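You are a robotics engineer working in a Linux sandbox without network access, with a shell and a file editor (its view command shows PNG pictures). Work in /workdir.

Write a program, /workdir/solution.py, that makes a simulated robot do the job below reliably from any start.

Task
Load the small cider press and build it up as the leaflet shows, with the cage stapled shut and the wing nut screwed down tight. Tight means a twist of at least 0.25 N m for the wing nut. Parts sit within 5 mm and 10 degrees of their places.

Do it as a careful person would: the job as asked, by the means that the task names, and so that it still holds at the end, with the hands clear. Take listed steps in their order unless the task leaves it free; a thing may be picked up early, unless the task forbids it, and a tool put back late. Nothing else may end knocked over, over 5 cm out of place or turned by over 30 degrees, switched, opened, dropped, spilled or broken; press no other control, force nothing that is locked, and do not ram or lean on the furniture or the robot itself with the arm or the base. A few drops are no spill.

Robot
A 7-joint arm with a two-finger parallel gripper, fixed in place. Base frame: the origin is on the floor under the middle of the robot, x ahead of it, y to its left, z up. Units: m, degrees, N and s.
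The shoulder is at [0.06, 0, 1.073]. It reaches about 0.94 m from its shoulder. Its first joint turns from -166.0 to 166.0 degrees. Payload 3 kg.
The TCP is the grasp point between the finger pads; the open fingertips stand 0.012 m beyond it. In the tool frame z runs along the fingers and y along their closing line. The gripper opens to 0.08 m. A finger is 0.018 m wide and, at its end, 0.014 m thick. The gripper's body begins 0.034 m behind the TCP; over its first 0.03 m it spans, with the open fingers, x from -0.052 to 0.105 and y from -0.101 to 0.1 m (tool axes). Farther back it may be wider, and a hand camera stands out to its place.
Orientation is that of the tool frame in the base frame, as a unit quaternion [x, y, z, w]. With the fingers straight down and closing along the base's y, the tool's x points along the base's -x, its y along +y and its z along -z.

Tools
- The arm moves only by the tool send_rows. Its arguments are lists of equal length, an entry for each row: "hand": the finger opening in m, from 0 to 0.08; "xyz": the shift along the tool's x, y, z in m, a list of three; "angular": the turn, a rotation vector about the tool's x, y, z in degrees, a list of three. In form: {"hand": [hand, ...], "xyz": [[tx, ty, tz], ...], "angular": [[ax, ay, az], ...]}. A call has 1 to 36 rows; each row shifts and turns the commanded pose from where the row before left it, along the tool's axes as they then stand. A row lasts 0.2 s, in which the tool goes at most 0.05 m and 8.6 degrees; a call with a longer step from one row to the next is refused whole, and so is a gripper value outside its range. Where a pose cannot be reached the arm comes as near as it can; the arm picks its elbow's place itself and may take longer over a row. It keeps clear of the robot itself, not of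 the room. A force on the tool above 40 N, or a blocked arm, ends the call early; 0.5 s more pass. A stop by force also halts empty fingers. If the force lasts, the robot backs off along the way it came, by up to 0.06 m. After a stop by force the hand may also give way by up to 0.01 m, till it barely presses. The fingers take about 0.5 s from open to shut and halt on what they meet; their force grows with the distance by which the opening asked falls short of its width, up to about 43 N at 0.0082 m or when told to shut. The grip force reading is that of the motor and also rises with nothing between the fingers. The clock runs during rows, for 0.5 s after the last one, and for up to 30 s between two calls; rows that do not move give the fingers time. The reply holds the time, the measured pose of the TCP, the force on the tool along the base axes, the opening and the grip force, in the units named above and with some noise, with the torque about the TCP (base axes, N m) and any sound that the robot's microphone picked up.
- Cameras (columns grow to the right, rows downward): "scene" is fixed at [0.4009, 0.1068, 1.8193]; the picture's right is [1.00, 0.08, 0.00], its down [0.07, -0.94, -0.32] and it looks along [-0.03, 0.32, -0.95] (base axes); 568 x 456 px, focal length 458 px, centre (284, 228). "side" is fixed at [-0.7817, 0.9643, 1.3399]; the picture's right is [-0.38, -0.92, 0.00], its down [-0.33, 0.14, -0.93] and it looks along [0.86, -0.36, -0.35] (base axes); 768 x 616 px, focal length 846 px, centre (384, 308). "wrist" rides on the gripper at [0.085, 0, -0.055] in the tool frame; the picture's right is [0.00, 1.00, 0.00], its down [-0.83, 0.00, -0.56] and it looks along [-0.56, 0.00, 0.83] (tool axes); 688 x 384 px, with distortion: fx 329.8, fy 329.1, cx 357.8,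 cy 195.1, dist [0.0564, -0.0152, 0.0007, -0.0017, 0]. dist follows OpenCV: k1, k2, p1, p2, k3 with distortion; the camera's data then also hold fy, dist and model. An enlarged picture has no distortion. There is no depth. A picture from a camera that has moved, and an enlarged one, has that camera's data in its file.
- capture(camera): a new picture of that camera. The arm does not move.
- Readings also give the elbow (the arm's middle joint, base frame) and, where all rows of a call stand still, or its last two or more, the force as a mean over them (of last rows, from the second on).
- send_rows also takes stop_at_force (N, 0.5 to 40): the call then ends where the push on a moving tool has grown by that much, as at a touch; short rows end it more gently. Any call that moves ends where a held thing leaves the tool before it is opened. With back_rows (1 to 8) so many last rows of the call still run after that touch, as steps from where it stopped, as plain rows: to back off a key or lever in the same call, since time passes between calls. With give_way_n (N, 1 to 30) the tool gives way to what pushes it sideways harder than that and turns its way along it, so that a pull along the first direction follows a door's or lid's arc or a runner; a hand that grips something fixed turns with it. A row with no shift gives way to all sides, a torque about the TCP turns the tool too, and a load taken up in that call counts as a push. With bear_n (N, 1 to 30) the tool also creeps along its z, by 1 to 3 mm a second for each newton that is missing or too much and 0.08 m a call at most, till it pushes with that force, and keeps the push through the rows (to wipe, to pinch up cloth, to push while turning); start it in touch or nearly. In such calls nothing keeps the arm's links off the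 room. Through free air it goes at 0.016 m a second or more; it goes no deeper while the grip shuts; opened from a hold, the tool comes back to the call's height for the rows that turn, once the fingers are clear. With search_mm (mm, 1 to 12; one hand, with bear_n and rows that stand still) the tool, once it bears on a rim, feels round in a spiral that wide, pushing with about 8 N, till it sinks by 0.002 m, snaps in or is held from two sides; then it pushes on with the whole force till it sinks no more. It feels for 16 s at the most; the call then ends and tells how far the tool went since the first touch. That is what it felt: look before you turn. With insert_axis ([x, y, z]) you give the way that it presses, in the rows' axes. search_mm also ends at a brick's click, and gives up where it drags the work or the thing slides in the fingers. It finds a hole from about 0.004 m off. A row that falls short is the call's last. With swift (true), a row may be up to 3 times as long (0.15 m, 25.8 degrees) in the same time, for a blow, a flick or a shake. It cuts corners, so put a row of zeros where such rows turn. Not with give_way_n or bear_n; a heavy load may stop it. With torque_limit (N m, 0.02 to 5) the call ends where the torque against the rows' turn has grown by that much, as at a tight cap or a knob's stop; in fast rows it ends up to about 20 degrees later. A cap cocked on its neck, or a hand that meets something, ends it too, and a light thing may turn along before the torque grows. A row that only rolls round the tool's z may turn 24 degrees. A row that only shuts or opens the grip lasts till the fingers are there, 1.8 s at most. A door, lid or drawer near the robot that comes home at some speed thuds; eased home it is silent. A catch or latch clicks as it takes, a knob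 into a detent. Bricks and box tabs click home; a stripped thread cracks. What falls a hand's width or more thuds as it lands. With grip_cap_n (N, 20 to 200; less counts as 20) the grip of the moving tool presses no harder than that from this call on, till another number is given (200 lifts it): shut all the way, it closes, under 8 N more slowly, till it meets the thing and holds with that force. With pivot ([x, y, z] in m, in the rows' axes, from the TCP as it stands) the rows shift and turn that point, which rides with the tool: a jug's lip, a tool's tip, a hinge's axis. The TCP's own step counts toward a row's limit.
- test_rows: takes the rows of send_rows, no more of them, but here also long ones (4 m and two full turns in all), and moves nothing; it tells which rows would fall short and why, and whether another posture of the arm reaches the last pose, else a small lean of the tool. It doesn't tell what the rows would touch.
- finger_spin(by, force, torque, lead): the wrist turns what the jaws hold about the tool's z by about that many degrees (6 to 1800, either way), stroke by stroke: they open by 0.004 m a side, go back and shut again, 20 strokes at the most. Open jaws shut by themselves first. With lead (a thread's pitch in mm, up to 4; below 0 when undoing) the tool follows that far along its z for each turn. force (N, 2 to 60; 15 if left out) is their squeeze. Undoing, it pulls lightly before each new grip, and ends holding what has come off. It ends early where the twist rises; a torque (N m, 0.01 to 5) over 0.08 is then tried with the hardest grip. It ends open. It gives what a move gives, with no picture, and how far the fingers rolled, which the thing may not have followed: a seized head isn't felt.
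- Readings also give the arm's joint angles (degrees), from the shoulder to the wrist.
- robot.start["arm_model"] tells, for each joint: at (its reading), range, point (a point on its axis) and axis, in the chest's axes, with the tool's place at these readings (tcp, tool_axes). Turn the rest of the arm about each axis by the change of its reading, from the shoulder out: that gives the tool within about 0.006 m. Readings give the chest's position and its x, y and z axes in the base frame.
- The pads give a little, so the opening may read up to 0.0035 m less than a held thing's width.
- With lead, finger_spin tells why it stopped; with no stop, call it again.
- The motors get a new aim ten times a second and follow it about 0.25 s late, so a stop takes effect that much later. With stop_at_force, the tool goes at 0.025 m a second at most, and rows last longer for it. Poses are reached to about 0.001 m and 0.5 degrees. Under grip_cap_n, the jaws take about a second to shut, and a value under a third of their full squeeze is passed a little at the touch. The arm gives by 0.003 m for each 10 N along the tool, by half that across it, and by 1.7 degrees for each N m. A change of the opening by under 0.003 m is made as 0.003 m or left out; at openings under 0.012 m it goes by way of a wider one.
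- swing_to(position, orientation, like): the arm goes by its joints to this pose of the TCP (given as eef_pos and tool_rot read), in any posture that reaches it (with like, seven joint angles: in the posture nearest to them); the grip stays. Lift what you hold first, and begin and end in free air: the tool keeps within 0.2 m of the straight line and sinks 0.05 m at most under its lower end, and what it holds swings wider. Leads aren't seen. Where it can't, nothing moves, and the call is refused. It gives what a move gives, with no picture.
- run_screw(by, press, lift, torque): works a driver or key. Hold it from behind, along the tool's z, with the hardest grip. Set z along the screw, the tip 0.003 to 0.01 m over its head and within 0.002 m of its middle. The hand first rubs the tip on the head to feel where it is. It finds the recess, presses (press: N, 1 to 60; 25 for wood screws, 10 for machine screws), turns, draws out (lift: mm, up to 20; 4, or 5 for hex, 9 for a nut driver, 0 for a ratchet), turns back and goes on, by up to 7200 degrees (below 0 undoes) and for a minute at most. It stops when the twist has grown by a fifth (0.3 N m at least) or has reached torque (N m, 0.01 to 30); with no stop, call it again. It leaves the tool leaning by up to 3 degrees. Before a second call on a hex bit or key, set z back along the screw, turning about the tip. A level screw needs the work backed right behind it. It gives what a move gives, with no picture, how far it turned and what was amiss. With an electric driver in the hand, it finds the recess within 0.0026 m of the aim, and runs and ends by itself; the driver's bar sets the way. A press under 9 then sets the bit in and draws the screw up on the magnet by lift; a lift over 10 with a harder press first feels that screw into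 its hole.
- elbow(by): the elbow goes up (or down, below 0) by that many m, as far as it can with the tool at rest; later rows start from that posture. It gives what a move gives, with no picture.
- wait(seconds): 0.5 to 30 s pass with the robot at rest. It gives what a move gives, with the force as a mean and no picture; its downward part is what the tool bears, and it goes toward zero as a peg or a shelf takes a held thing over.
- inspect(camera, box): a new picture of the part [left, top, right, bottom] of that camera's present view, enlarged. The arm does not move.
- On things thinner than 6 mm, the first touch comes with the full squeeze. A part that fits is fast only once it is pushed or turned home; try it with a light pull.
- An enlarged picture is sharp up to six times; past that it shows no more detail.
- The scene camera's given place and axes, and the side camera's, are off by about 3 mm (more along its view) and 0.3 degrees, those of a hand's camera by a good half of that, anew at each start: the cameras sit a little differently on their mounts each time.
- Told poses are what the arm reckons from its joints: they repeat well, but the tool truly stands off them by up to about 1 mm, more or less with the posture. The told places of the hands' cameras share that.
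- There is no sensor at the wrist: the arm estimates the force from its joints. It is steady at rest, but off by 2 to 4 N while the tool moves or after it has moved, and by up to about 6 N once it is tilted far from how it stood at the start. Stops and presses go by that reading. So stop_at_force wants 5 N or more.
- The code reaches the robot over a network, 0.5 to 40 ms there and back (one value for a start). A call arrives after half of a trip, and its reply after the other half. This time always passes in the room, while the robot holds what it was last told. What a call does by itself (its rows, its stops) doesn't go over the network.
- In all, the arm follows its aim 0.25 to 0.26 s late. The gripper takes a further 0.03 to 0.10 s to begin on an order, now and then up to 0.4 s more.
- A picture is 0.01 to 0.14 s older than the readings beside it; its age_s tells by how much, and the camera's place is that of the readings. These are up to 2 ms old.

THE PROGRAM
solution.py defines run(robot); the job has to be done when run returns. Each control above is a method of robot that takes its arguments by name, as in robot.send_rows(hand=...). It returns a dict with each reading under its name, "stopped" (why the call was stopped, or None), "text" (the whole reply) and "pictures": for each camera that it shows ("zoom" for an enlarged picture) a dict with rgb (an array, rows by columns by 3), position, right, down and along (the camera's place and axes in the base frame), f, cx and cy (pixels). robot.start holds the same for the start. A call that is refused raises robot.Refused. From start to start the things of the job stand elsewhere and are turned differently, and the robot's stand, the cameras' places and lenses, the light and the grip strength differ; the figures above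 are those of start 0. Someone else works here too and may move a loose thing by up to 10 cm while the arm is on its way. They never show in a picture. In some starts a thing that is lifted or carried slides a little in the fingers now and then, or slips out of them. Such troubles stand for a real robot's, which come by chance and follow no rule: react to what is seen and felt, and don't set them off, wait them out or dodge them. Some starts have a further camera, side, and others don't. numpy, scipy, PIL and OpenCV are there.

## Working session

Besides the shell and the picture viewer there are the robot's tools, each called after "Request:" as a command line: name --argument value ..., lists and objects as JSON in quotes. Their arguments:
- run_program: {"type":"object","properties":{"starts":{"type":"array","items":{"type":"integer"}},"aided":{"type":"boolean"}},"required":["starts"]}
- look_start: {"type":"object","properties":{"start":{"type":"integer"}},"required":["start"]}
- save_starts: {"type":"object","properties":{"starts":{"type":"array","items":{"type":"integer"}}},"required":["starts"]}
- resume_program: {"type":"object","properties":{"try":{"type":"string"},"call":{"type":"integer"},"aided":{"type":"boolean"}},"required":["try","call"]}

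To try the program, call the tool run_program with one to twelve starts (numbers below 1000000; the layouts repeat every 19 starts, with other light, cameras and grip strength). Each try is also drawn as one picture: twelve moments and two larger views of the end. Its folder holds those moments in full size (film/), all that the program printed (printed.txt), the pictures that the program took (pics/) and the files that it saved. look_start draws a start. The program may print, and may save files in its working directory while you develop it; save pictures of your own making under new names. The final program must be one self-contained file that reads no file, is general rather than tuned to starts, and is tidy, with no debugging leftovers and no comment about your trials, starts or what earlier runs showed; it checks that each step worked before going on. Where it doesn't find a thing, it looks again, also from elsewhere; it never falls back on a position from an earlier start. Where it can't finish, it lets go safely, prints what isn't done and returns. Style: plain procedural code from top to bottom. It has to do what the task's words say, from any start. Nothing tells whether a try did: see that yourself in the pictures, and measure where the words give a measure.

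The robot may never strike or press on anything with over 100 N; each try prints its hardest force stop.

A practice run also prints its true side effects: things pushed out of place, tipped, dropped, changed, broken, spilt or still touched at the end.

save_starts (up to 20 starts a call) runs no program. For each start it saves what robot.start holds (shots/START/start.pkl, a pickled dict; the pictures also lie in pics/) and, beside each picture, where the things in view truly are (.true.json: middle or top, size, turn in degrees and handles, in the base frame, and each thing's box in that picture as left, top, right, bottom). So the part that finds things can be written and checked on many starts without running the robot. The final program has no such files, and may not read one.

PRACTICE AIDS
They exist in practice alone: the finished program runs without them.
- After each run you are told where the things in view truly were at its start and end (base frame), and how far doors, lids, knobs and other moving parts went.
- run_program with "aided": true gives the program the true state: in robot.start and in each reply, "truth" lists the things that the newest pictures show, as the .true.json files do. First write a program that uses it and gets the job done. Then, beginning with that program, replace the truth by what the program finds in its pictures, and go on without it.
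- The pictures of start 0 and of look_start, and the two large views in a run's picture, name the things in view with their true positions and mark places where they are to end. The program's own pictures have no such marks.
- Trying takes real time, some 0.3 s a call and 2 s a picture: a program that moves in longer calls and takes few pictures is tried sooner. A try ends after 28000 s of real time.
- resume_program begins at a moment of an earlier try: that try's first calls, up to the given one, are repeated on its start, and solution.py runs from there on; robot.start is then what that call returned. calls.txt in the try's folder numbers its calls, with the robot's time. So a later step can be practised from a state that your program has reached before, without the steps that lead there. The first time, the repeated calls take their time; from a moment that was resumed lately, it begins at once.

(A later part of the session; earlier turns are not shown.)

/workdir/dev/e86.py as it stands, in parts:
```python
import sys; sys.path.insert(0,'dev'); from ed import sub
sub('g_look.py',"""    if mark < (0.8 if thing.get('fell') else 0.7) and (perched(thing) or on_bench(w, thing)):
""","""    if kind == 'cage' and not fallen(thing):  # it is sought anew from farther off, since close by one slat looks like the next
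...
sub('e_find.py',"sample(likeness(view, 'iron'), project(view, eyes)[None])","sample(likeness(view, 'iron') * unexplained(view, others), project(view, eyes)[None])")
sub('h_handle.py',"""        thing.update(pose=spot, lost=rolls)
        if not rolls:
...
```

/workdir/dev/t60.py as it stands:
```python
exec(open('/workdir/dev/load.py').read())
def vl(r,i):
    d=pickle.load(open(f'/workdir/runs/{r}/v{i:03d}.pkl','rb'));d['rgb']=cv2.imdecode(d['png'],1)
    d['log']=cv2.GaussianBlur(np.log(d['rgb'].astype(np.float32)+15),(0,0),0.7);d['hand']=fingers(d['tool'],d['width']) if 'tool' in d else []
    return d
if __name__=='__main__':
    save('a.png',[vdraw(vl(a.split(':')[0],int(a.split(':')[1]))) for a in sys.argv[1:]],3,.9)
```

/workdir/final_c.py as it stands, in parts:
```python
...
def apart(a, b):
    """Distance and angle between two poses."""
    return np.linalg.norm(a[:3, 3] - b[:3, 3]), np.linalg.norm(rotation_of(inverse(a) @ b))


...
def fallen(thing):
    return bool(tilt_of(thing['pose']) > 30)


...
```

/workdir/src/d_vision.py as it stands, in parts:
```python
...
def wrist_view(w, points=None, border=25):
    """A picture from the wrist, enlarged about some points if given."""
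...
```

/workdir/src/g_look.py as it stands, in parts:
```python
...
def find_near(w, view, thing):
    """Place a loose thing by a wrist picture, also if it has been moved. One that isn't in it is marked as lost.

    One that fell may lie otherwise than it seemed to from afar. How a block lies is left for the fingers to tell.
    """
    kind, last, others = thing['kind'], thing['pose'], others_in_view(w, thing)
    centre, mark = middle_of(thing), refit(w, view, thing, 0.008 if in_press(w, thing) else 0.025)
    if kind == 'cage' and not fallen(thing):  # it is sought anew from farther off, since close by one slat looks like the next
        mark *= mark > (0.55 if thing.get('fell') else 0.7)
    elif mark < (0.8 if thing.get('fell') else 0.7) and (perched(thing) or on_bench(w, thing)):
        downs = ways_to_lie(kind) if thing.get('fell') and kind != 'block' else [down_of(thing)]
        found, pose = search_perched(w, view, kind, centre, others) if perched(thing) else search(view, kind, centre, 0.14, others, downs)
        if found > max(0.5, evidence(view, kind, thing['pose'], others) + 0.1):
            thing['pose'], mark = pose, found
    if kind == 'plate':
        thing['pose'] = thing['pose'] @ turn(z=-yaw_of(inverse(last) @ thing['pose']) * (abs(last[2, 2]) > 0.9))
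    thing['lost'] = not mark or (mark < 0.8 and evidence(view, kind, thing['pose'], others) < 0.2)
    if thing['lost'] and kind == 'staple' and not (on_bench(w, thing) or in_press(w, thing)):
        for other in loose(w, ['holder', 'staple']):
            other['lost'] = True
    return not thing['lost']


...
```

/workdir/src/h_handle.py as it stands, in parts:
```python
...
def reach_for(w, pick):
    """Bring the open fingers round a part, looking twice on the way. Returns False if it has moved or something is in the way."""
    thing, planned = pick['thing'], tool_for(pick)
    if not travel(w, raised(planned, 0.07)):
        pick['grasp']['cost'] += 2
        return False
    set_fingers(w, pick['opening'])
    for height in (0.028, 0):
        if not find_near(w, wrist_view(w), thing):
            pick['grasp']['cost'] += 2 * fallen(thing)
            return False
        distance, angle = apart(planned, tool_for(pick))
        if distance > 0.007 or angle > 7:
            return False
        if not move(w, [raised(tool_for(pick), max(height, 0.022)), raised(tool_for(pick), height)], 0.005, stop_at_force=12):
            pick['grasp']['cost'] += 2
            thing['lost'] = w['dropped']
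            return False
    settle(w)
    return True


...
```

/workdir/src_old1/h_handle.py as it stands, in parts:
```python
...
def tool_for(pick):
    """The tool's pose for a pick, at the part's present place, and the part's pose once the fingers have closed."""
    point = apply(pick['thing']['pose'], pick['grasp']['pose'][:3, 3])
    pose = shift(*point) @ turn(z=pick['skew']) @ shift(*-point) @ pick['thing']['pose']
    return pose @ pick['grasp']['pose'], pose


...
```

Request:
run_program --starts '[0,1,6,10,11,13,14,16]'

```text
start 0: the program ran to its end; ended at 953 s after 355 calls; force stops 0; side effects: tp board1 on the floor; picture: runs/079_start0/film.png
truly, at the start (base frame, m): pulp bundle middle [0.225, 0.496, 0.771], turned 134.0 degrees; cage half middle [0.272, 0.8, 0.786], turned 117.0 degrees; cage staple middle [0.041, 0.727, 0.767], turned -15.0 degrees; half-moon board middle [0.25, 0.625, 0.758], turned -130.0 degrees; press block middle [0.144, 0.688, 0.75], turned 43.0 degrees; pulp bundle middle [0.568, 0.146, 0.771], turned -121.0 degrees; cage half middle [0.497, 0.56, 0.786], turned 47.0 degrees; cage staple middle [0.056, 0.781, 0.767], turned -15.0 degrees; half-moon board middle [0.5, 0.422, 0.758], turned -133.0 degrees; press block middle [0.463, 0.234, 0.75], turned 111.0 degrees; pressure plate middle [0.649, 0.433, 0.75], turned 67.0 degrees; wing nut middle [0.601, 0.273, 0.755], turned -73.0 degrees
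truly, at the end (base frame, m): pulp bundle middle [0.332, 0.544, 0.815], turned 136.0 degrees; cage half middle [0.329, 0.54, 0.83], turned 135.0 degrees; cage staple middle [0.407, 0.512, 0.871], turned -45.0 degrees; half-moon board middle [0.25, 0.625, 0.758], turned -130.0 degrees; press block middle [0.144, 0.688, 0.75], turned 43.0 degrees; pulp bundle middle [0.375, 0.587, 0.815], turned -45.0 degrees; cage half middle [0.377, 0.59, 0.83], turned -45.0 degrees; cage staple middle [0.298, 0.619, 0.871], turned -44.0 degrees; half-moon board middle [0.518, -0.206, 0.019], turned -27.0 degrees; press block middle [0.463, 0.234, 0.75], turned 111.0 degrees; pressure plate middle [0.649, 0.433, 0.75], turned 67.0 degrees; wing nut middle [0.601, 0.273, 0.755], turned -73.0 degrees; staple block middle [0.049, 0.754, 0.753], turned -15.0 degrees
Not done: a board is not to be found. Still to be fitted: board, block, plate, nut.

start 1: the program ran to its end; ended at 1019 s after 225 calls; force stops 0; side effects: none; picture: runs/079_start1/film.png
truly, at the start (base frame, m): pulp bundle middle [0.225, 0.404, 0.771], turned -103.0 degrees; cage half middle [0.422, 0.578, 0.786], turned -115.0 degrees; cage staple middle [0.242, 0.671, 0.767], turned -34.0 degrees; half-moon board middle [0.19, 0.557, 0.758], turned 147.0 degrees; press block middle [0.024, 0.582, 0.75], turned -25.0 degrees; pulp bundle middle [0.622, 0.013, 0.771], turned 94.0 degrees; cage half middle [0.638, 0.357, 0.786], turned 105.0 degrees; cage staple middle [0.274, 0.717, 0.767], turned -34.0 degrees; half-moon board middle [0.383, 0.268, 0.758], turned 79.0 degrees; press block middle [0.818, 0.196, 0.75], turned 74.0 degrees; pressure plate middle [0.438, 0.121,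 0.75], turned 20.0 degrees; wing nut middle [0.546, 0.167, 0.755], turned 75.0 degrees
truly, at the end (base frame, m): pulp bundle middle [0.45, 0.45, 0.815], turned -45.0 degrees; cage half middle [0.422, 0.578, 0.786], turned -115.0 degrees; cage staple middle [0.242, 0.671, 0.767], turned -34.0 degrees; half-moon board middle [0.19, 0.557, 0.758], turned 147.0 degrees; press block middle [0.024, 0.582, 0.75], turned -25.0 degrees; pulp bundle middle [0.403, 0.403, 0.815], turned 135.0 degrees; cage half middle [0.414, 0.283, 0.795], turned 154.0 degrees; cage staple middle [0.274, 0.717, 0.767], turned -34.0 degrees; half-moon board middle [0.381, 0.261, 0.758], turned 81.0 degrees; press block middle [0.818, 0.196, 0.75], turned 74.0 degrees; pressure plate middle [0.438, 0.121, 0.75], turned 20.0 degrees; wing nut middle [0.546, 0.167, 0.755], turned 75.0 degrees; staple block middle [0.258, 0.694, 0.753], turned -34.0 degrees
Not done: a cage is not to be found. Still to be fitted: cage, staple, board, block, plate, nut.

start 6: the program ran to its end; ended at 307 s after 129 calls; force stops 0; side effects: none; picture: runs/079_start6/film.png
truly, at the start (base frame, m): pulp bundle middle [0.218, 0.456, 0.771], turned 129.0 degrees; cage half middle [0.345, 0.686, 0.786], turned 149.0 degrees; cage staple middle [-0.001, 0.723, 0.767], turned -49.0 degrees; half-moon board middle [0.217, 0.636, 0.758], turned 117.0 degrees; press block middle [0.358, 0.808, 0.75], turned 32.0 degrees; pulp bundle middle [0.43, 0.258, 0.771], turned -36.0 degrees; cage half middle [0.6, 0.467, 0.786], turned 132.0 degrees; cage staple middle [0.041, 0.76, 0.767], turned -49.0 degrees; half-moon board middle [0.481, 0.384, 0.758], turned 15.0 degrees; press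 block middle [0.675, 0.131, 0.75], turned -145.0 degrees; pressure plate middle [0.539, 0.193, 0.75], turned -136.0 degrees; wing nut middle [0.67, 0.37, 0.755], turned -142.0 degrees
truly, at the end (base frame, m): pulp bundle middle [0.35, 0.521, 0.821], turned 113.0 degrees; cage half middle [0.345, 0.686, 0.786], turned 149.0 degrees; cage staple middle [-0.001, 0.723, 0.767], turned -49.0 degrees; half-moon board middle [0.217, 0.636, 0.758], turned 117.0 degrees; press block middle [0.358, 0.808, 0.75], turned 32.0 degrees; pulp bundle middle [0.43, 0.258, 0.771], turned -36.0 degrees; cage half middle [0.6, 0.467, 0.786], turned 132.0 degrees; cage staple middle [0.041, 0.76, 0.767], turned -49.0 degrees; half-moon board middle [0.481, 0.384, 0.758], turned 15.0 degrees; press block middle [0.675, 0.131, 0.75], turned -145.0 degrees; pressure plate middle [0.539, 0.193, 0.75], turned -136.0 degrees; wing nut middle [0.67, 0.37, 0.755], turned -142.0 degrees; leaflet middle [0.695, 0.725, 0.873], turned -49.0 degrees
Not done: no bundle can be reached. Still to be fitted: bundle, cage, staple, board, block, plate, nut.

start 10: the program ran to its end; ended at 910 s after 560 calls; force stops 0; side effects: tp board0 was dropped, not set down; tp nut was dropped, not set down; picture: runs/079_start10/film.png
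truly, at the start (base frame, m): pulp bundle middle [0.4, 0.383, 0.771], turned 67.0 degrees; cage half middle [0.359, 0.776, 0.786], turned -50.0 degrees; cage staple middle [0.174, 0.595, 0.767], turned -68.0 degrees; half-moon board middle [0.338, 0.477, 0.758], turned -155.0 degrees; press block middle [0.155, 0.711, 0.75], turned 104.0 degrees; pulp bundle middle [0.536, 0.246, 0.771], turned -125.0 degrees; cage half middle [0.793, 0.352, 0.786], turned 128.0 degrees; cage staple middle [0.226, 0.616, 0.767], turned -68.0 degrees; half-moon board middle [0.653, 0.326, 0.758], turned 145.0 degrees; press block middle [0.629, 0.154, 0.75], turned 118.0 degrees; pressure plate middle [0.708, 0.039, 0.75], turned -44.0 degrees; wing nut middle [0.789, 0.087, 0.755], turned -109.0 degrees
truly, at the end (base frame, m): pulp bundle middle [0.507, 0.439, 0.815], turned 133.0 degrees; cage half middle [0.555, 0.484, 0.83], turned -45.0 degrees; cage staple middle [0.477, 0.512, 0.871], turned -44.0 degrees; half-moon board middle [0.553, 0.483, 0.864], turned -45.0 degrees; press block middle [0.517, 0.473, 0.888], turned 136.0 degrees; pulp bundle middle [0.553, 0.482, 0.815], turned -46.0 degrees; cage half middle [0.507, 0.434, 0.83], turned 136.0 degrees; cage staple middle [0.586, 0.406, 0.871], turned -42.0 degrees; half-moon board middle [0.509, 0.438, 0.864], turned 134.0 degrees; press block middle [0.545, 0.447, 0.888], turned 136.0 degrees; pressure plate middle [0.531, 0.459, 0.908], turned -61.0 degrees; wing nut middle [0.53, 0.46, 0.944], turned 45.0 degrees; leaflet middle [0.739, 0.712, 0.873], turned -49.0 degrees; staple block middle [0.2, 0.605, 0.753], turned -68.0 degrees
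The press is built up and the wing nut is tight.

start 11: the program ran to its end; ended at 824 s after 531 calls; force stops 0; side effects: none; picture: runs/079_start11/film.png
truly, at the start (base frame, m): pulp bundle middle [0.228, 0.522, 0.771], turned 34.0 degrees; cage half middle [0.36, 0.704, 0.786], turned 137.0 degrees; cage staple middle [0.191, 0.753, 0.767], turned -23.0 degrees; half-moon board middle [0.314, 0.385, 0.758], turned 1.0 degrees; press block middle [0.155, 0.607, 0.75], turned -121.0 degrees; pulp bundle middle [0.626, 0.075, 0.771], turned 147.0 degrees; cage half middle [0.66, 0.435, 0.786], turned 47.0 degrees; cage staple middle [0.213, 0.804, 0.767], turned -23.0 degrees; half-moon board middle [0.536, 0.579, 0.758], turned -77.0 degrees; press block middle [0.511, 0.371, 0.75], turned -172.0 degrees; pressure plate middle [0.772, 0.13, 0.75], turned -50.0 degrees; wing nut middle [0.484, 0.246, 0.755], turned -39.0 degrees
truly, at the end (base frame, m): pulp bundle middle [0.446, 0.516, 0.815], turned -44.0 degrees; cage half middle [0.399, 0.469, 0.83], turned 135.0 degrees; cage staple middle [0.478, 0.441, 0.871], turned -46.0 degrees; half-moon board middle [0.448, 0.517, 0.864], turned -45.0 degrees; press block middle [0.438, 0.48, 0.888], turned -46.0 degrees; pulp bundle middle [0.402, 0.474, 0.815], turned 134.0 degrees; cage half middle [0.449, 0.519, 0.83], turned -45.0 degrees; cage staple middle [0.37, 0.548, 0.871], turned -46.0 degrees; half-moon board middle [0.402, 0.473, 0.864], turned 135.0 degrees; press block middle [0.412, 0.508, 0.888], turned -46.0 degrees; pressure plate middle [0.425, 0.495, 0.908], turned -36.0 degrees; wing nut middle [0.424, 0.495, 0.944], turned -45.0 degrees; staple block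 middle [0.202, 0.778, 0.753], turned -23.0 degrees
The press is built up and the wing nut is tight.

start 13: the program ran to its end; ended at 531 s after 337 calls; force stops 0; side effects: none; picture: runs/079_start13/film.png
truly, at the start (base frame, m): pulp bundle middle [0.187, 0.453, 0.771], turned -153.0 degrees; cage half middle [0.475, 0.581, 0.786], turned 167.0 degrees; cage staple middle [0.209, 0.668, 0.767], turned -28.0 degrees; half-moon board middle [0.265, 0.564, 0.758], turned 82.0 degrees; press block middle [0.039, 0.604, 0.75], turned -94.0 degrees; pulp bundle middle [0.237, 0.384, 0.771], turned 43.0 degrees; cage half middle [0.591, 0.437, 0.786], turned -156.0 degrees; cage staple middle [0.235, 0.718, 0.767], turned -28.0 degrees; half-moon board middle [0.394, 0.282, 0.758], turned 105.0 degrees; press block middle [0.613, 0.206, 0.75], turned -65.0 degrees; pressure plate middle [0.625, 0.034, 0.75], turned 119.0 degrees; wing nut middle [0.444, 0.131, 0.755], turned 124.0 degrees
truly, at the end (base frame, m): pulp bundle middle [0.367, 0.438, 0.815], turned 135.0 degrees; cage half middle [0.364, 0.435, 0.83], turned 135.0 degrees; cage staple middle [0.336, 0.513, 0.871], turned -46.0 degrees; half-moon board middle [0.367, 0.438, 0.864], turned 135.0 degrees; press block middle [0.402, 0.446, 0.888], turned -45.0 degrees; pulp bundle middle [0.412, 0.482, 0.815], turned -45.0 degrees; cage half middle [0.415, 0.485, 0.83], turned -45.0 degrees; cage staple middle [0.442, 0.407, 0.871], turned -46.0 degrees; half-moon board middle [0.412, 0.483, 0.864], turned -45.0 degrees; press block middle [0.375, 0.475, 0.888], turned -45.0 degrees; pressure plate middle [0.389, 0.459, 0.908], turned 106.0 degrees; wing nut middle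 [0.389, 0.46, 0.944], turned 136.0 degrees; staple block middle [0.222, 0.693, 0.753], turned -28.0 degrees
The press is built up and the wing nut is tight.

start 14: the program ran to its end; ended at 948 s after 608 calls; force stops 0; side effects: none; picture: runs/079_start14/film.png
truly, at the start (base frame, m): pulp bundle middle [0.225, 0.594, 0.771], turned 52.0 degrees; cage half middle [0.226, 0.738, 0.786], turned -151.0 degrees; cage staple middle [0.091, 0.584, 0.767], turned -36.0 degrees; half-moon board middle [0.0, 0.734, 0.758], turned -7.0 degrees; press block middle [0.212, 0.48, 0.75], turned 114.0 degrees; pulp bundle middle [0.372, 0.34, 0.771], turned -3.0 degrees; cage half middle [0.532, 0.478, 0.786], turned -137.0 degrees; cage staple middle [0.124, 0.63, 0.767], turned -36.0 degrees; half-moon board middle [0.591, 0.309, 0.758], turned -91.0 degrees; press block middle [0.704, 0.363, 0.75], turned -117.0 degrees; pressure plate middle [0.576, 0.1, 0.75], turned -116.0 degrees; wing nut middle [0.651, 0.477, 0.755], turned -159.0 degrees
truly, at the end (base frame, m): pulp bundle middle [0.368, 0.508, 0.815], turned 135.0 degrees; cage half middle [0.364, 0.505, 0.83], turned 135.0 degrees; cage staple middle [0.091, 0.584, 0.767], turned -36.0 degrees; half-moon board middle [0.0, 0.734, 0.758], turned -7.0 degrees; press block middle [0.212, 0.48, 0.75], turned 114.0 degrees; pulp bundle middle [0.412, 0.553, 0.815], turned -45.0 degrees; cage half middle [0.532, 0.478, 0.786], turned -137.0 degrees; cage staple middle [0.124, 0.63, 0.767], turned -36.0 degrees; half-moon board middle [0.591, 0.309, 0.758], turned -91.0 degrees; press block middle [0.704, 0.363, 0.75], turned -117.0 degrees; pressure plate middle [0.576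, 0.1, 0.75], turned -116.0 degrees; wing nut middle [0.651, 0.477, 0.755], turned -159.0 degrees; leaflet middle [0.575, 0.765, 0.873], turned -42.0 degrees
Not done: a cage is not in its place. Still to be fitted: cage, staple, board, block, plate, nut.

start 16: the program ran to its end; ended at 999 s after 573 calls; force stops 0; side effects: none; picture: runs/079_start16/film.png
truly, at the start (base frame, m): pulp bundle middle [0.198, 0.59, 0.771], turned 139.0 degrees; cage half middle [0.524, 0.667, 0.786], turned 146.0 degrees; cage staple middle [0.161, 0.693, 0.767], turned -42.0 degrees; half-moon board middle [0.343, 0.77, 0.758], turned -78.0 degrees; press block middle [0.152, 0.832, 0.75], turned -77.0 degrees; pulp bundle middle [0.39, 0.389, 0.771], turned -30.0 degrees; cage half middle [0.738, 0.444, 0.786], turned 95.0 degrees; cage staple middle [0.199, 0.734, 0.767], turned -42.0 degrees; half-moon board middle [0.634, 0.35, 0.758], turned -37.0 degrees; press block middle [0.79, 0.24, 0.75], turned -20.0 degrees; pressure plate middle [0.547, 0.214, 0.75], turned -73.0 degrees; wing nut middle [0.701, 0.219, 0.755], turned -45.0 degrees
truly, at the end (base frame, m): pulp bundle middle [0.473, 0.474, 0.815], turned 135.0 degrees; cage half middle [0.519, 0.521, 0.83], turned -45.0 degrees; cage staple middle [0.44, 0.548, 0.871], turned 139.0 degrees; half-moon board middle [0.473, 0.473, 0.864], turned 135.0 degrees; press block middle [0.508, 0.481, 0.888], turned -44.0 degrees; pulp bundle middle [0.517, 0.517, 0.815], turned -45.0 degrees; cage half middle [0.47, 0.469, 0.83], turned 136.0 degrees; cage staple middle [0.549, 0.442, 0.871], turned -42.0 degrees; half-moon board middle [0.516, 0.519, 0.864], turned -43.0 degrees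; press block middle [0.482, 0.51, 0.888], turned -45.0 degrees; pressure plate middle [0.494, 0.496, 0.908], turned -69.0 degrees; wing nut middle [0.495, 0.495, 0.944], turned -78.0 degrees
The press is built up and the wing nut is tight.
```

```bash
cd /workdir; for s in 0 1 6 10 14; do echo "=== $s"; grep -E 'LAB|==|PRINT|found v[0-9]+ \[\(|left the|thud|lower False|travel failed' runs/079_start$s/log.txt | cut -c1-150 | awk '/LAB/{f=1} f' | head -48; done
```

```text
=== 0
[108 254s] LAB drop cage row 10 of 41 from press 189 height 104
[109 255s]   ! send_rows {} ['heard: thud']
[110 256s] travel failed [  53.6   43.2   -3.8   74.2    3.    62.5 -138. ] [ 32.9  14.3 -87.6] [ -0.8   0.  120.2]
[110 256s] lower False calls 3
[111 256s] == look round ['cage'] t 187.3
[117 266s] found v23 [('cage', [0.548, 0.539, 0.786], 6, None)]
[117 269s] == pick cage [0.548, 0.539, 0.786] at [ 0. 61. 86.] lean 45 skew (0, 0) cost 3.2 aside [0. 0. 0.] t 195.8
[139 313s] PRINT cage True [ 0.4 -0.7  0. ] 0.2
[139 315s] == pick staple [0.043, 0.726, 0.767] at [ 0.  0. 16.] lean 0 skew (0, 0) cost 0.1 aside [0. 0. 0.] t 234.8
[164 352s] PRINT staple True [-0.2 -0.   0. ] 0.2
[164 352s] == pick staple [0.056, 0.78, 0.767] at [ 0.  0. 16.] lean 9 skew (0, 0) cost 0.7 aside [0. 0. 0.] t 269.4
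[176 369s] LAB drop staple row 6 of 14 from press 221 height 67
[178 371s] travel failed [ 89.8  41.3 -14.4  91.9  24.8  46.8  95. ] [114.3 -22.8  74.3] [  1.8  -0.  -11.8]
[178 371s] lower False calls 3
[179 372s] == look round ['staple'] t 289.6
[183 377s] found v37 [('staple', [0.205, 0.682, 0.745], 20, None)]
[183 378s] == pick staple [0.205, 0.682, 0.745] at [-10.  -0.  15.] lean 9 skew (0, 0) cost 12.1 aside [0. 0. 0.] t 295.5
[196 394s] == bench [0.1  0.63]
[207 407s] == pick staple [0.103, 0.632, 0.745] at [-10.   0.  15.] lean -24 skew (0, 0) cost 2.7 aside [0. 0. 0.] t 325.4
[236 448s] PRINT staple True [-0.3 -1.2  0. ] 1.2
[236 452s] == pick board [0.499, 0.423, 0.758] at [-19.  25.  32.] lean 17 skew (0, 0) cost 1.8 aside [0. 0. 0.] t 364.2
[248 472s] LAB drop board row 15 of 21 from press 68 height 191
[250 473s]   ! send_rows {} ['heard: thud']
[250 473s] travel failed [ 64.   14.5  -6.4 118.1  26.3  47.8  81.6] [  6.4  -9.3 -38.3] [ 1.1  0.1 -3.1]
[250 473s] lower False calls 3
[251 474s] == look round ['board'] t 390.1
[353 1691s] PRINT Not done: a board is not to be found. Still to be fitted: board, block, plate, nut.
=== 1
[56 150s] LAB drop bundle row 15 of 24 from press 81 height 119
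[58 151s] travel failed [ 51.   26.3   5.3 106.5 -23.3  53.2 -59.7] [ -4.6 -22.9 -45.1] [-1.5 -0.1  3.9]
[58 151s] lower False calls 3
[59 152s] == look round ['bundle'] t 97.2
[62 163s] found v13 [('bundle', [0.471, 0.522, 0.771], -35, None)]
[70 252s] PRINT bundle False [-29.8  36.    3.8] -7.6
[70 254s] == pick bundle [0.452, 0.483, 0.822] at [-19.  30.  56.] lean 24 skew (0, 0) cost 1.8 aside [0. 0. 0.] t 127.0
[89 293s] PRINT bundle False [-0.5  5.7  0. ] 0.1
[89 295s] == pick bundle [0.45, 0.45, 0.815] at [-19.  30.  56.] lean 24 skew (0, 0) cost 3.3 aside [0. 0. 0.] t 179.0
[107 323s] PRINT bundle True [0.1 5.1 0. ] 0.1
[107 325s] == pick cage [0.637, 0.358, 0.786] at [ 0. 61. 86.] lean 52 skew (0, 0) cost 0.8 aside [0. 0. 0.] t 202.6
[119 348s] LAB drop cage row 13 of 21 from press 135 height 101
[121 349s] travel failed [ 19.1  -0.5   7.9 145.7  57.1  64.9  37.6] [  2.9 -71.5 -64.2] [-2.2  0.1  2. ]
[121 349s] lower False calls 3
[122 350s] == look round ['cage'] t 229.4
[195 1503s] found v50 [('cage', [0.384, 0.247, 0.786], 114, None)]
[223 2016s] PRINT Not done: a cage is not to be found. Still to be fitted: cage, staple, board, block, plate, nut.
=== 6
[41 98s] LAB drop bundle row 7 of 10 from press 65 height 72
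[43 101s] travel failed [ 55.7  25.5  10.2 114.6 -27.6  49.2 -49.7] [-6.2 11.9 -5. ] [ 0.1 -0.2  0.7]
[43 101s] lower False calls 3
[44 103s] == look round ['bundle'] t 71.7
[52 128s] PRINT bundle False [-17.  -24.8  -5.2] 158.3
[52 128s] PRINT bundle False [17.  24.8 -5.2] -21.7
[52 133s] == look round ['bundle'] t 85.5
[59 183s] PRINT bundle False [-17.5 -24.9  -4.6] 158.3
[59 183s] PRINT bundle False [17.5 24.9 -4.6] -21.7
[59 186s] == look round ['bundle'] t 113.0
[68 253s] PRINT bundle False [-17.4 -24.4  -4.4] 158.4
[68 253s] PRINT bundle False [17.4 24.4 -4.4] -21.6
[68 258s] == look round ['bundle'] t 152.2
[127 432s] PRINT bundle False [-17.1 -24.7  -5.3] 158.4
[127 432s] PRINT bundle False [17.1 24.7 -5.3] -21.6
[127 439s] PRINT Not done: no bundle can be reached. Still to be fitted: bundle, cage, staple, board, block, plate, nut.
=== 10
[165 291s] LAB drop staple row 4 of 23 from press 319 height 68
[167 293s] travel failed [ 74.2  28.3  -2.6 115.4   2.   36.3  -1.7] [ 205.1 -116.3   67.7] [  -0.7    0.2 -116.8]
[167 293s] lower False calls 3
[168 294s] == look round ['staple'] t 253.9
[172 303s] found v38 [('staple', [0.228, 0.583, 0.754], -90, None)]
[174 314s] == slide staple [0.221, 0.579, 0.754] t 264.6
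[182 325s] == look round ['staple'] t 280.9
[185 330s] found v40 [('staple', [0.234, 0.552, 0.745], -151, None)]
[185 330s] == pick staple [0.234, 0.552, 0.745] at [-10.   0.  15.] lean -24 skew (0, 0) cost 6.3 aside [0. 0. 0.] t 286.2
[198 346s] LAB drop staple row 3 of 17 from press 261 height 40
[200 348s] travel failed [ 63.6  31.    2.1 117.7  -4.2  33.3 -24.9] [-151.5  109.8  -71.4] [-23.5 -60.2  36.3]
[200 348s] lower False calls 3
[201 349s] == look round ['staple'] t 305.2
[205 353s] found v44 [('staple', [0.285, 0.548, 0.745], -102, None)]
[205 354s] == pick staple [0.285, 0.548, 0.745] at [-10.   0.  15.] lean -24 skew (0, 0) cost 7.1 aside [0. 0. 0.] t 309.4
[241 401s] PRINT staple True [0.9 0.  0. ] -0.4
[241 408s] == pick board [0.653, 0.324, 0.758] at [-19.  25.  32.] lean 17 skew (0, 0) cost 1.6 aside [0. 0. 0.] t 353.1
[255 434s] LAB drop board row 14 of 17 from press 72 height 170
[257 435s] travel failed [ 32.1  21.3   5.7 111.3  19.7  51.6  69.1] [ -6.9 -19.1 -15.2] [ 0.4 -0.  -0.9]
[257 435s] lower False calls 3
[258 436s] == look round ['board'] t 383.9
[263 461s] found v55 [('board', [0.519, 0.327, 0.758], -51, None)]
[272 495s] found v58 [('board', [0.491, 0.381, 0.758], 6, None)]
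[276 560s] PRINT board False [ 17.8 -36.4  30. ] -179.0
[276 560s] PRINT board False [-17.8  36.4  30. ] 1.0
[276 563s] == pick board [0.495, 0.398, 0.894] at [-19.  25.  32.] lean 24 skew (0, 0) cost 2.4 aside [0. 0. 0.] t 437.4
[296 608s] PRINT board True [ 0.2  0.6 -0. ] -0.3
[296 614s] == pick board [0.337, 0.477, 0.758] at [-19.  25.  32.] lean 24 skew (0, 0) cost 2.7 aside [0. 0. 0.] t 491.7
[309 636s] LAB drop board row 10 of 25 from press 90 height 211
[311 638s] travel failed [ 50.7  32.3   6.   81.4 -14.2  88.7 -24.4] [-23.3  61.2 -95. ] [-21.1  -0.1  46.1]
[311 638s] lower False calls 3
[312 638s] == look round ['board'] t 515.2
[315 643s] found v69 [('board', [0.295, 0.538, 0.753], -119, None)]
[315 647s] == pick board [0.295, 0.538, 0.753] at [-0.  3.  6.] lean 0 skew (0, -8) cost 5.6 aside [0. 0. 0.] t 517.9
[326 677s] == bench [0.31 0.52]
[337 696s] == look round ['board'] t 556.0
[340 701s] found v74 [('board', [0.318, 0.506, 0.758], 173, None)]
[340 703s] == pick board [0.318, 0.506, 0.758] at [19. 25. 32.] lean 17 skew (0, 0) cost 2.3 aside [0. 0. 0.] t 559.3
[361 743s] PRINT board True [-0.4  0.8 -0. ] -0.1
[361 745s] == pick block [0.626, 0.154, 0.75] at [  0. -38.  20.] lean 0 skew (0, 0) cost 0.8 aside [0. 0. 0.] t 597.3
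[380 774s] PRINT block True [-0.  -0.3  0. ] 0.5
[380 776s] == pick block [0.154, 0.714, 0.75] at [  0. -38.  20.] lean 0 skew (0, 0) cost 0.8 aside [0. 0. 0.] t 626.1
[392 795s] LAB drop block row 12 of 23 from press 143 height 159
[393 796s]   ! send_rows {} ['heard: thud']
[394 796s] travel failed [49.4 31.9  5.4 95.  -3.1 55.1 10.1] [ 29.   95.2 -10. ] [-0.1 -0.   0. ]
[394 796s] lower False calls 3
[395 797s] == look round ['block'] t 648.2
[398 805s] found v88 [('block', [0.409, 0.534, 0.75], 135, None)]
=== 14
```

```bash
cd /workdir && grep -v '  \. ' runs/079_start14/log.txt | cut -c1-170 | sed -n '/== pick cage/,$p' | head -70; grep -c "== pick" runs/079_start14/log.txt
```

```text
[65 129s] == pick cage [0.226, 0.737, 0.786] at [ 0. 61. 86.] lean 52 skew (0, 0) cost 1.1 aside [0. 0. 0.] t 96.8
[68 133s] refit v15 cage 0.85 [ 0.1 -0.3  0. ] [-0.  -0.   0.2]
[70 136s] refit v16 cage 0.83 [ 0.3 -0.1 -0. ] [ 0.  -0.   0.1]
[76 143s] hold v17 True [-0.   0.8  0. ] [-2.   0.1  1.4] 0.85 w 0.0097
[78 151s] hold v18 True [0.1 0.  0.1] [ 0.2 -0.3  0.4] 0.83 w 0.0097
[78 151s] press v18 ['[-0.9 -0.1 -0. ] [ 0. -0. -0.]']
[81 156s]   ! send_rows {'stop_at_force': 8} ['stopped in row 4: the force on the tool changed by as much as was asked']
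[86 160s] press v19 ['[-0.   0.1  0. ] [ 0. -0. -0.]']
[86 161s] refit v19 cage 0.87 [-0.2  0.6  0. ] [-0.   0.  -0.1]
[86 161s] PRINT cage True [-0.2  1.3  0. ] -0.1
[86 167s] == pick cage [0.532, 0.477, 0.786] at [-38.  48.  86.] lean -45 skew (0, 0) cost 3.0 aside [0. 0. 0.] t 127.5
[92 174s] refit v20 cage 0.79 [ 2.1  1.1 -0. ] [ 0.  -0.  -0.2]
[94 177s] refit v21 cage 0.68 [-1.7 -1.9  0. ] [ 0.   0.  -0.1]
[96 178s] == look round ['cage'] t 143.0
[102 187s] found v22 [('cage', [0.532, 0.477, 0.786], -137, None)]
[104 191s] refit v23 cage 0.82 [-0.1  0.3  0. ] [-0.  -0.  -0.1]
[104 196s] == pick cage [0.532, 0.477, 0.786] at [-38.  48.  86.] lean -45 skew (0, 0) cost 3.0 aside [0. 0. 0.] t 156.0
[111 204s] refit v24 cage 0.78 [ 1.9  1.2 -0. ] [ 0.  -0.  -0.3]
[113 211s] refit v25 cage 0.67 [-1.4 -1.2 -0. ] [ 0.   0.  -0.1]
[115 213s] == look round ['cage'] t 173.0
[121 228s] found v26 [('cage', [0.532, 0.477, 0.786], -137, None)]
[121 236s] == pick cage [0.532, 0.477, 0.786] at [-38.  48.  86.] lean -45 skew (0, 0) cost 3.0 aside [0. 0. 0.] t 179.5
[129 246s] refit v27 cage 0.79 [ 1.6  0.9 -0. ] [-0.  -0.  -0.4]
[131 249s] refit v28 cage 0.69 [-1.6 -1.3  0. ] [-0.  0. -0.]
[133 251s] == look round ['cage'] t 202.2
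[139 260s] found v29 [('cage', [0.532, 0.477, 0.786], -137, None)]
[139 263s] == pick cage [0.532, 0.477, 0.786] at [-38.  48.  86.] lean -45 skew (0, 0) cost 3.0 aside [0. 0. 0.] t 208.6
[147 273s] refit v30 cage 0.79 [ 2.   1.6 -0. ] [ 0.  -0.  -0.5]
[149 278s] refit v31 cage 0.66 [-1.7 -1.6  0. ] [0. 0. 0.]
[151 280s] == look round ['cage'] t 229.7
[157 290s] found v32 [('cage', [0.532, 0.477, 0.786], -137, None)]
[159 295s] refit v33 cage 0.83 [-0.2  0.2  0. ] [-0. -0.  0.]
[159 301s] == pick cage [0.532, 0.477, 0.786] at [-38.  48.  86.] lean -45 skew (0, 0) cost 3.0 aside [0. 0. 0.] t 243.1
[166 310s] refit v34 cage 0.8 [ 1.7  0.9 -0. ] [ 0.  -0.  -0.4]
[168 314s] refit v35 cage 0.72 [-1.4 -1.2 -0. ] [-0.  -0.  -0.1]
[170 316s] == look round ['cage'] t 259.9
[176 324s] found v36 [('cage', [0.532, 0.477, 0.786], -137, None)]
[176 327s] == pick cage [0.532, 0.477, 0.786] at [-38.  48.  86.] lean -45 skew (0, 0) cost 3.0 aside [0. 0. 0.] t 266.4
[184 337s] refit v37 cage 0.78 [ 1.9  1.5 -0. ] [ 0.  -0.  -0.5]
[186 341s] refit v38 cage 0.67 [-1.8 -1.6 -0. ] [ 0.   0.  -0.1]
[188 343s] == look round ['cage'] t 286.9
[194 354s] found v39 [('cage', [0.532, 0.477, 0.786], -137, None)]
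[194 356s] == pick cage [0.532, 0.477, 0.786] at [-38.  48.  86.] lean -45 skew (0, 0) cost 3.0 aside [0. 0. 0.] t 293.4
[202 367s] refit v40 cage 0.79 [ 1.7  1.2 -0. ] [ 0.  -0.  -0.5]
[204 371s] refit v41 cage 0.69 [-1.4 -1.5  0. ] [-0.   0.  -0.1]
[206 373s] == look round ['cage'] t 315.4
[212 384s] found v42 [('cage', [0.532, 0.478, 0.786], -137, None)]
[212 386s] == pick cage [0.532, 0.478, 0.786] at [-38.  48.  86.] lean -45 skew (0, 0) cost 3.0 aside [0. 0. 0.] t 321.8
[220 397s] refit v43 cage 0.78 [ 1.9  1.6 -0. ] [ 0.  -0.  -0.4]
[222 401s] refit v44 cage 0.67 [-1.4 -1.3  0. ] [ 0.   0.  -0.1]
[224 403s] == look round ['cage'] t 343.8
[230 416s] found v45 [('cage', [0.532, 0.477, 0.786], -137, None)]
[230 421s] == pick cage [0.532, 0.477, 0.786] at [-38.  48.  86.] lean -45 skew (0, 0) cost 3.0 aside [0. 0. 0.] t 350.2
[238 430s] refit v46 cage 0.78 [ 1.8  1.5 -0. ] [ 0.  -0.  -0.5]
[240 434s] refit v47 cage 0.69 [-1.9 -1.6 -0. ] [0. 0. 0.]
[242 436s] == look round ['cage'] t 371.1
[248 446s] found v48 [('cage', [0.532, 0.477, 0.786], -137, None)]
[248 452s] == pick cage [0.532, 0.477, 0.786] at [-38.  48.  86.] lean -45 skew (0, 0) cost 3.0 aside [0. 0. 0.] t 377.8
[256 461s] refit v49 cage 0.78 [ 2.   1.2 -0. ] [ 0.  -0.  -0.5]
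[258 464s] refit v50 cage 0.68 [-1.9 -1.6 -0. ] [ 0.   0.  -0.1]
[260 467s] == look round ['cage'] t 399.9
[266 481s] found v51 [('cage', [0.532, 0.477, 0.786], -137, None)]
[266 484s] == pick cage [0.532, 0.477, 0.786] at [-38.  48.  86.] lean -45 skew (0, 0) cost 3.0 aside [0. 0. 0.] t 406.4
[274 496s] refit v52 cage 0.78 [ 1.7  1.2 -0. ] [ 0.  -0.  -0.6]
[276 500s] refit v53 cage 0.67 [-1.8 -1.5 -0. ] [ 0.   0.  -0.1]
[278 502s] == look round ['cage'] t 429.2
[284 512s] found v54 [('cage', [0.532, 0.477, 0.786], -137, None)]
[284 516s] == pick cage [0.532, 0.477, 0.786] at [-38.  48.  86.] lean -45 skew (0, 0) cost 3.0 aside [0. 0. 0.] t 435.8
[292 529s] refit v55 cage 0.77 [ 1.7  1.4 -0. ] [ 0.  -0.  -0.4]
[294 535s] refit v56 cage 0.68 [-1.6 -1.6 -0. ] [-0.   0.  -0.2]
32
```

```bash
cd /workdir && export OMP_NUM_THREADS=1 OPENBLAS_NUM_THREADS=1; python3 dev/t60.py 079_start14:20 079_start14:21 079_start14:25 079_start1:28 079_start1:29 079_start1:30; grep -h 'refit v[0-9]* cage' runs/0[5-7]*_start*/log.txt | awk '{print $6}' | sort -n | awk '{a[int($1*20)]++} END{for(i=0;i<21;i++)print i/20,a[i]}' | tr '\n' ';'; grep -n "found v" runs/079_start1/log.txt | sed -n '4,9p'
```

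```text
0 95;0.05 ;0.1 ;0.15 ;0.2 ;0.25 ;0.3 ;0.35 ;0.4 ;0.45 9;0.5 5;0.55 11;0.6 8;0.65 44;0.7 97;0.75 148;0.8 291;0.85 229;0.9 34;0.95 ;1 ;137:[125 374s] found v31 []
140:[127 406s] found v32 []
143:[129 448s] found v33 []
146:[143 502s] found v34 []
149:[150 566s] found v35 []
151:[152 607s] found v36 []
```

View /workdir/a.png

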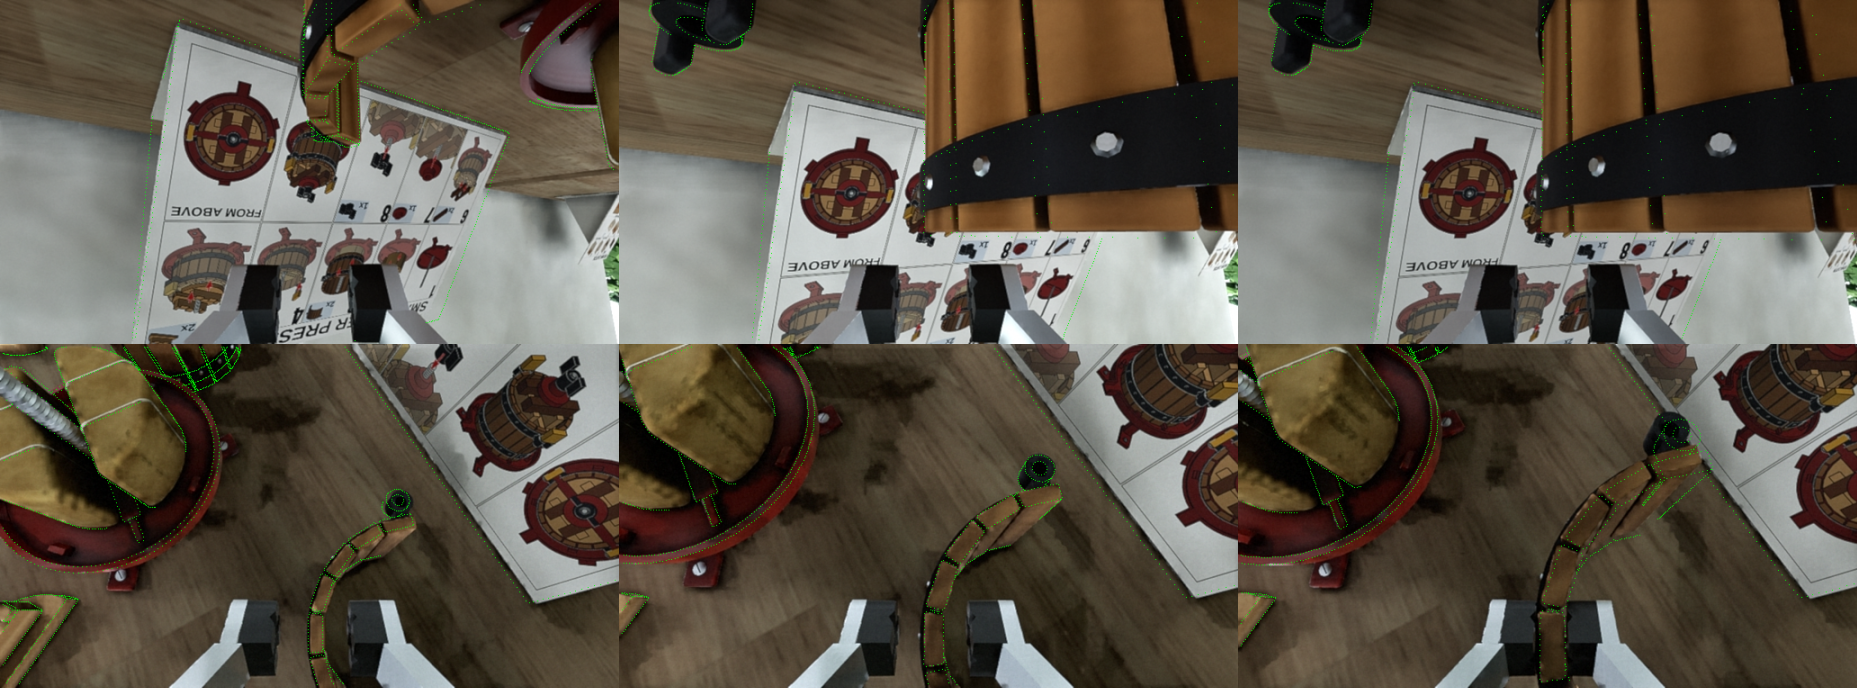

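```bash
cd /workdir && export OMP_NUM_THREADS=1 OPENBLAS_NUM_THREADS=1; cat > /tmp/e5.py <<'E'
import sys; sys.path.insert(0,'dev'); from ed import sub
sub('g_look.py','''    if kind == 'cage' and not fallen(thing):  # it is sought anew from farther off, since close by one slat looks like the next
        mark *= mark > (0.55 if thing.get('fell') else 0.7)
''','''    if kind == 'cage' and not fallen(thing):  # one that has moved is sought from farther off, since close by one slat looks like the next
        mark *= mark > (0.55 if thing.get('fell') or apart(last, thing['pose'])[0] < 0.005 else 0.7)
''')
sub('h_handle.py','''        if not find_near(w, wrist_view(w), thing):
            pick['grasp']['cost'] += 2 * fallen(thing)
            return False
        distance, angle = apart(planned, tool_for(pick))
        if distance > 0.007 or angle > 7:
            return False
''','''        seen = find_near(w, wrist_view(w), thing)
        distance, angle = apart(planned, tool_for(pick))
        if not seen or distance > 0.007 or angle > 7:
            pick['grasp']['cost'] += 2 if fallen(thing) and not seen else 0.4
            return False
''')
E
python3 /tmp/e5.py; python3 dev/t60.py 079_start1:31 079_start1:32 079_start1:33 079_start6:10 079_start6:11 079_start6:12
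```

```text
(no output)
```

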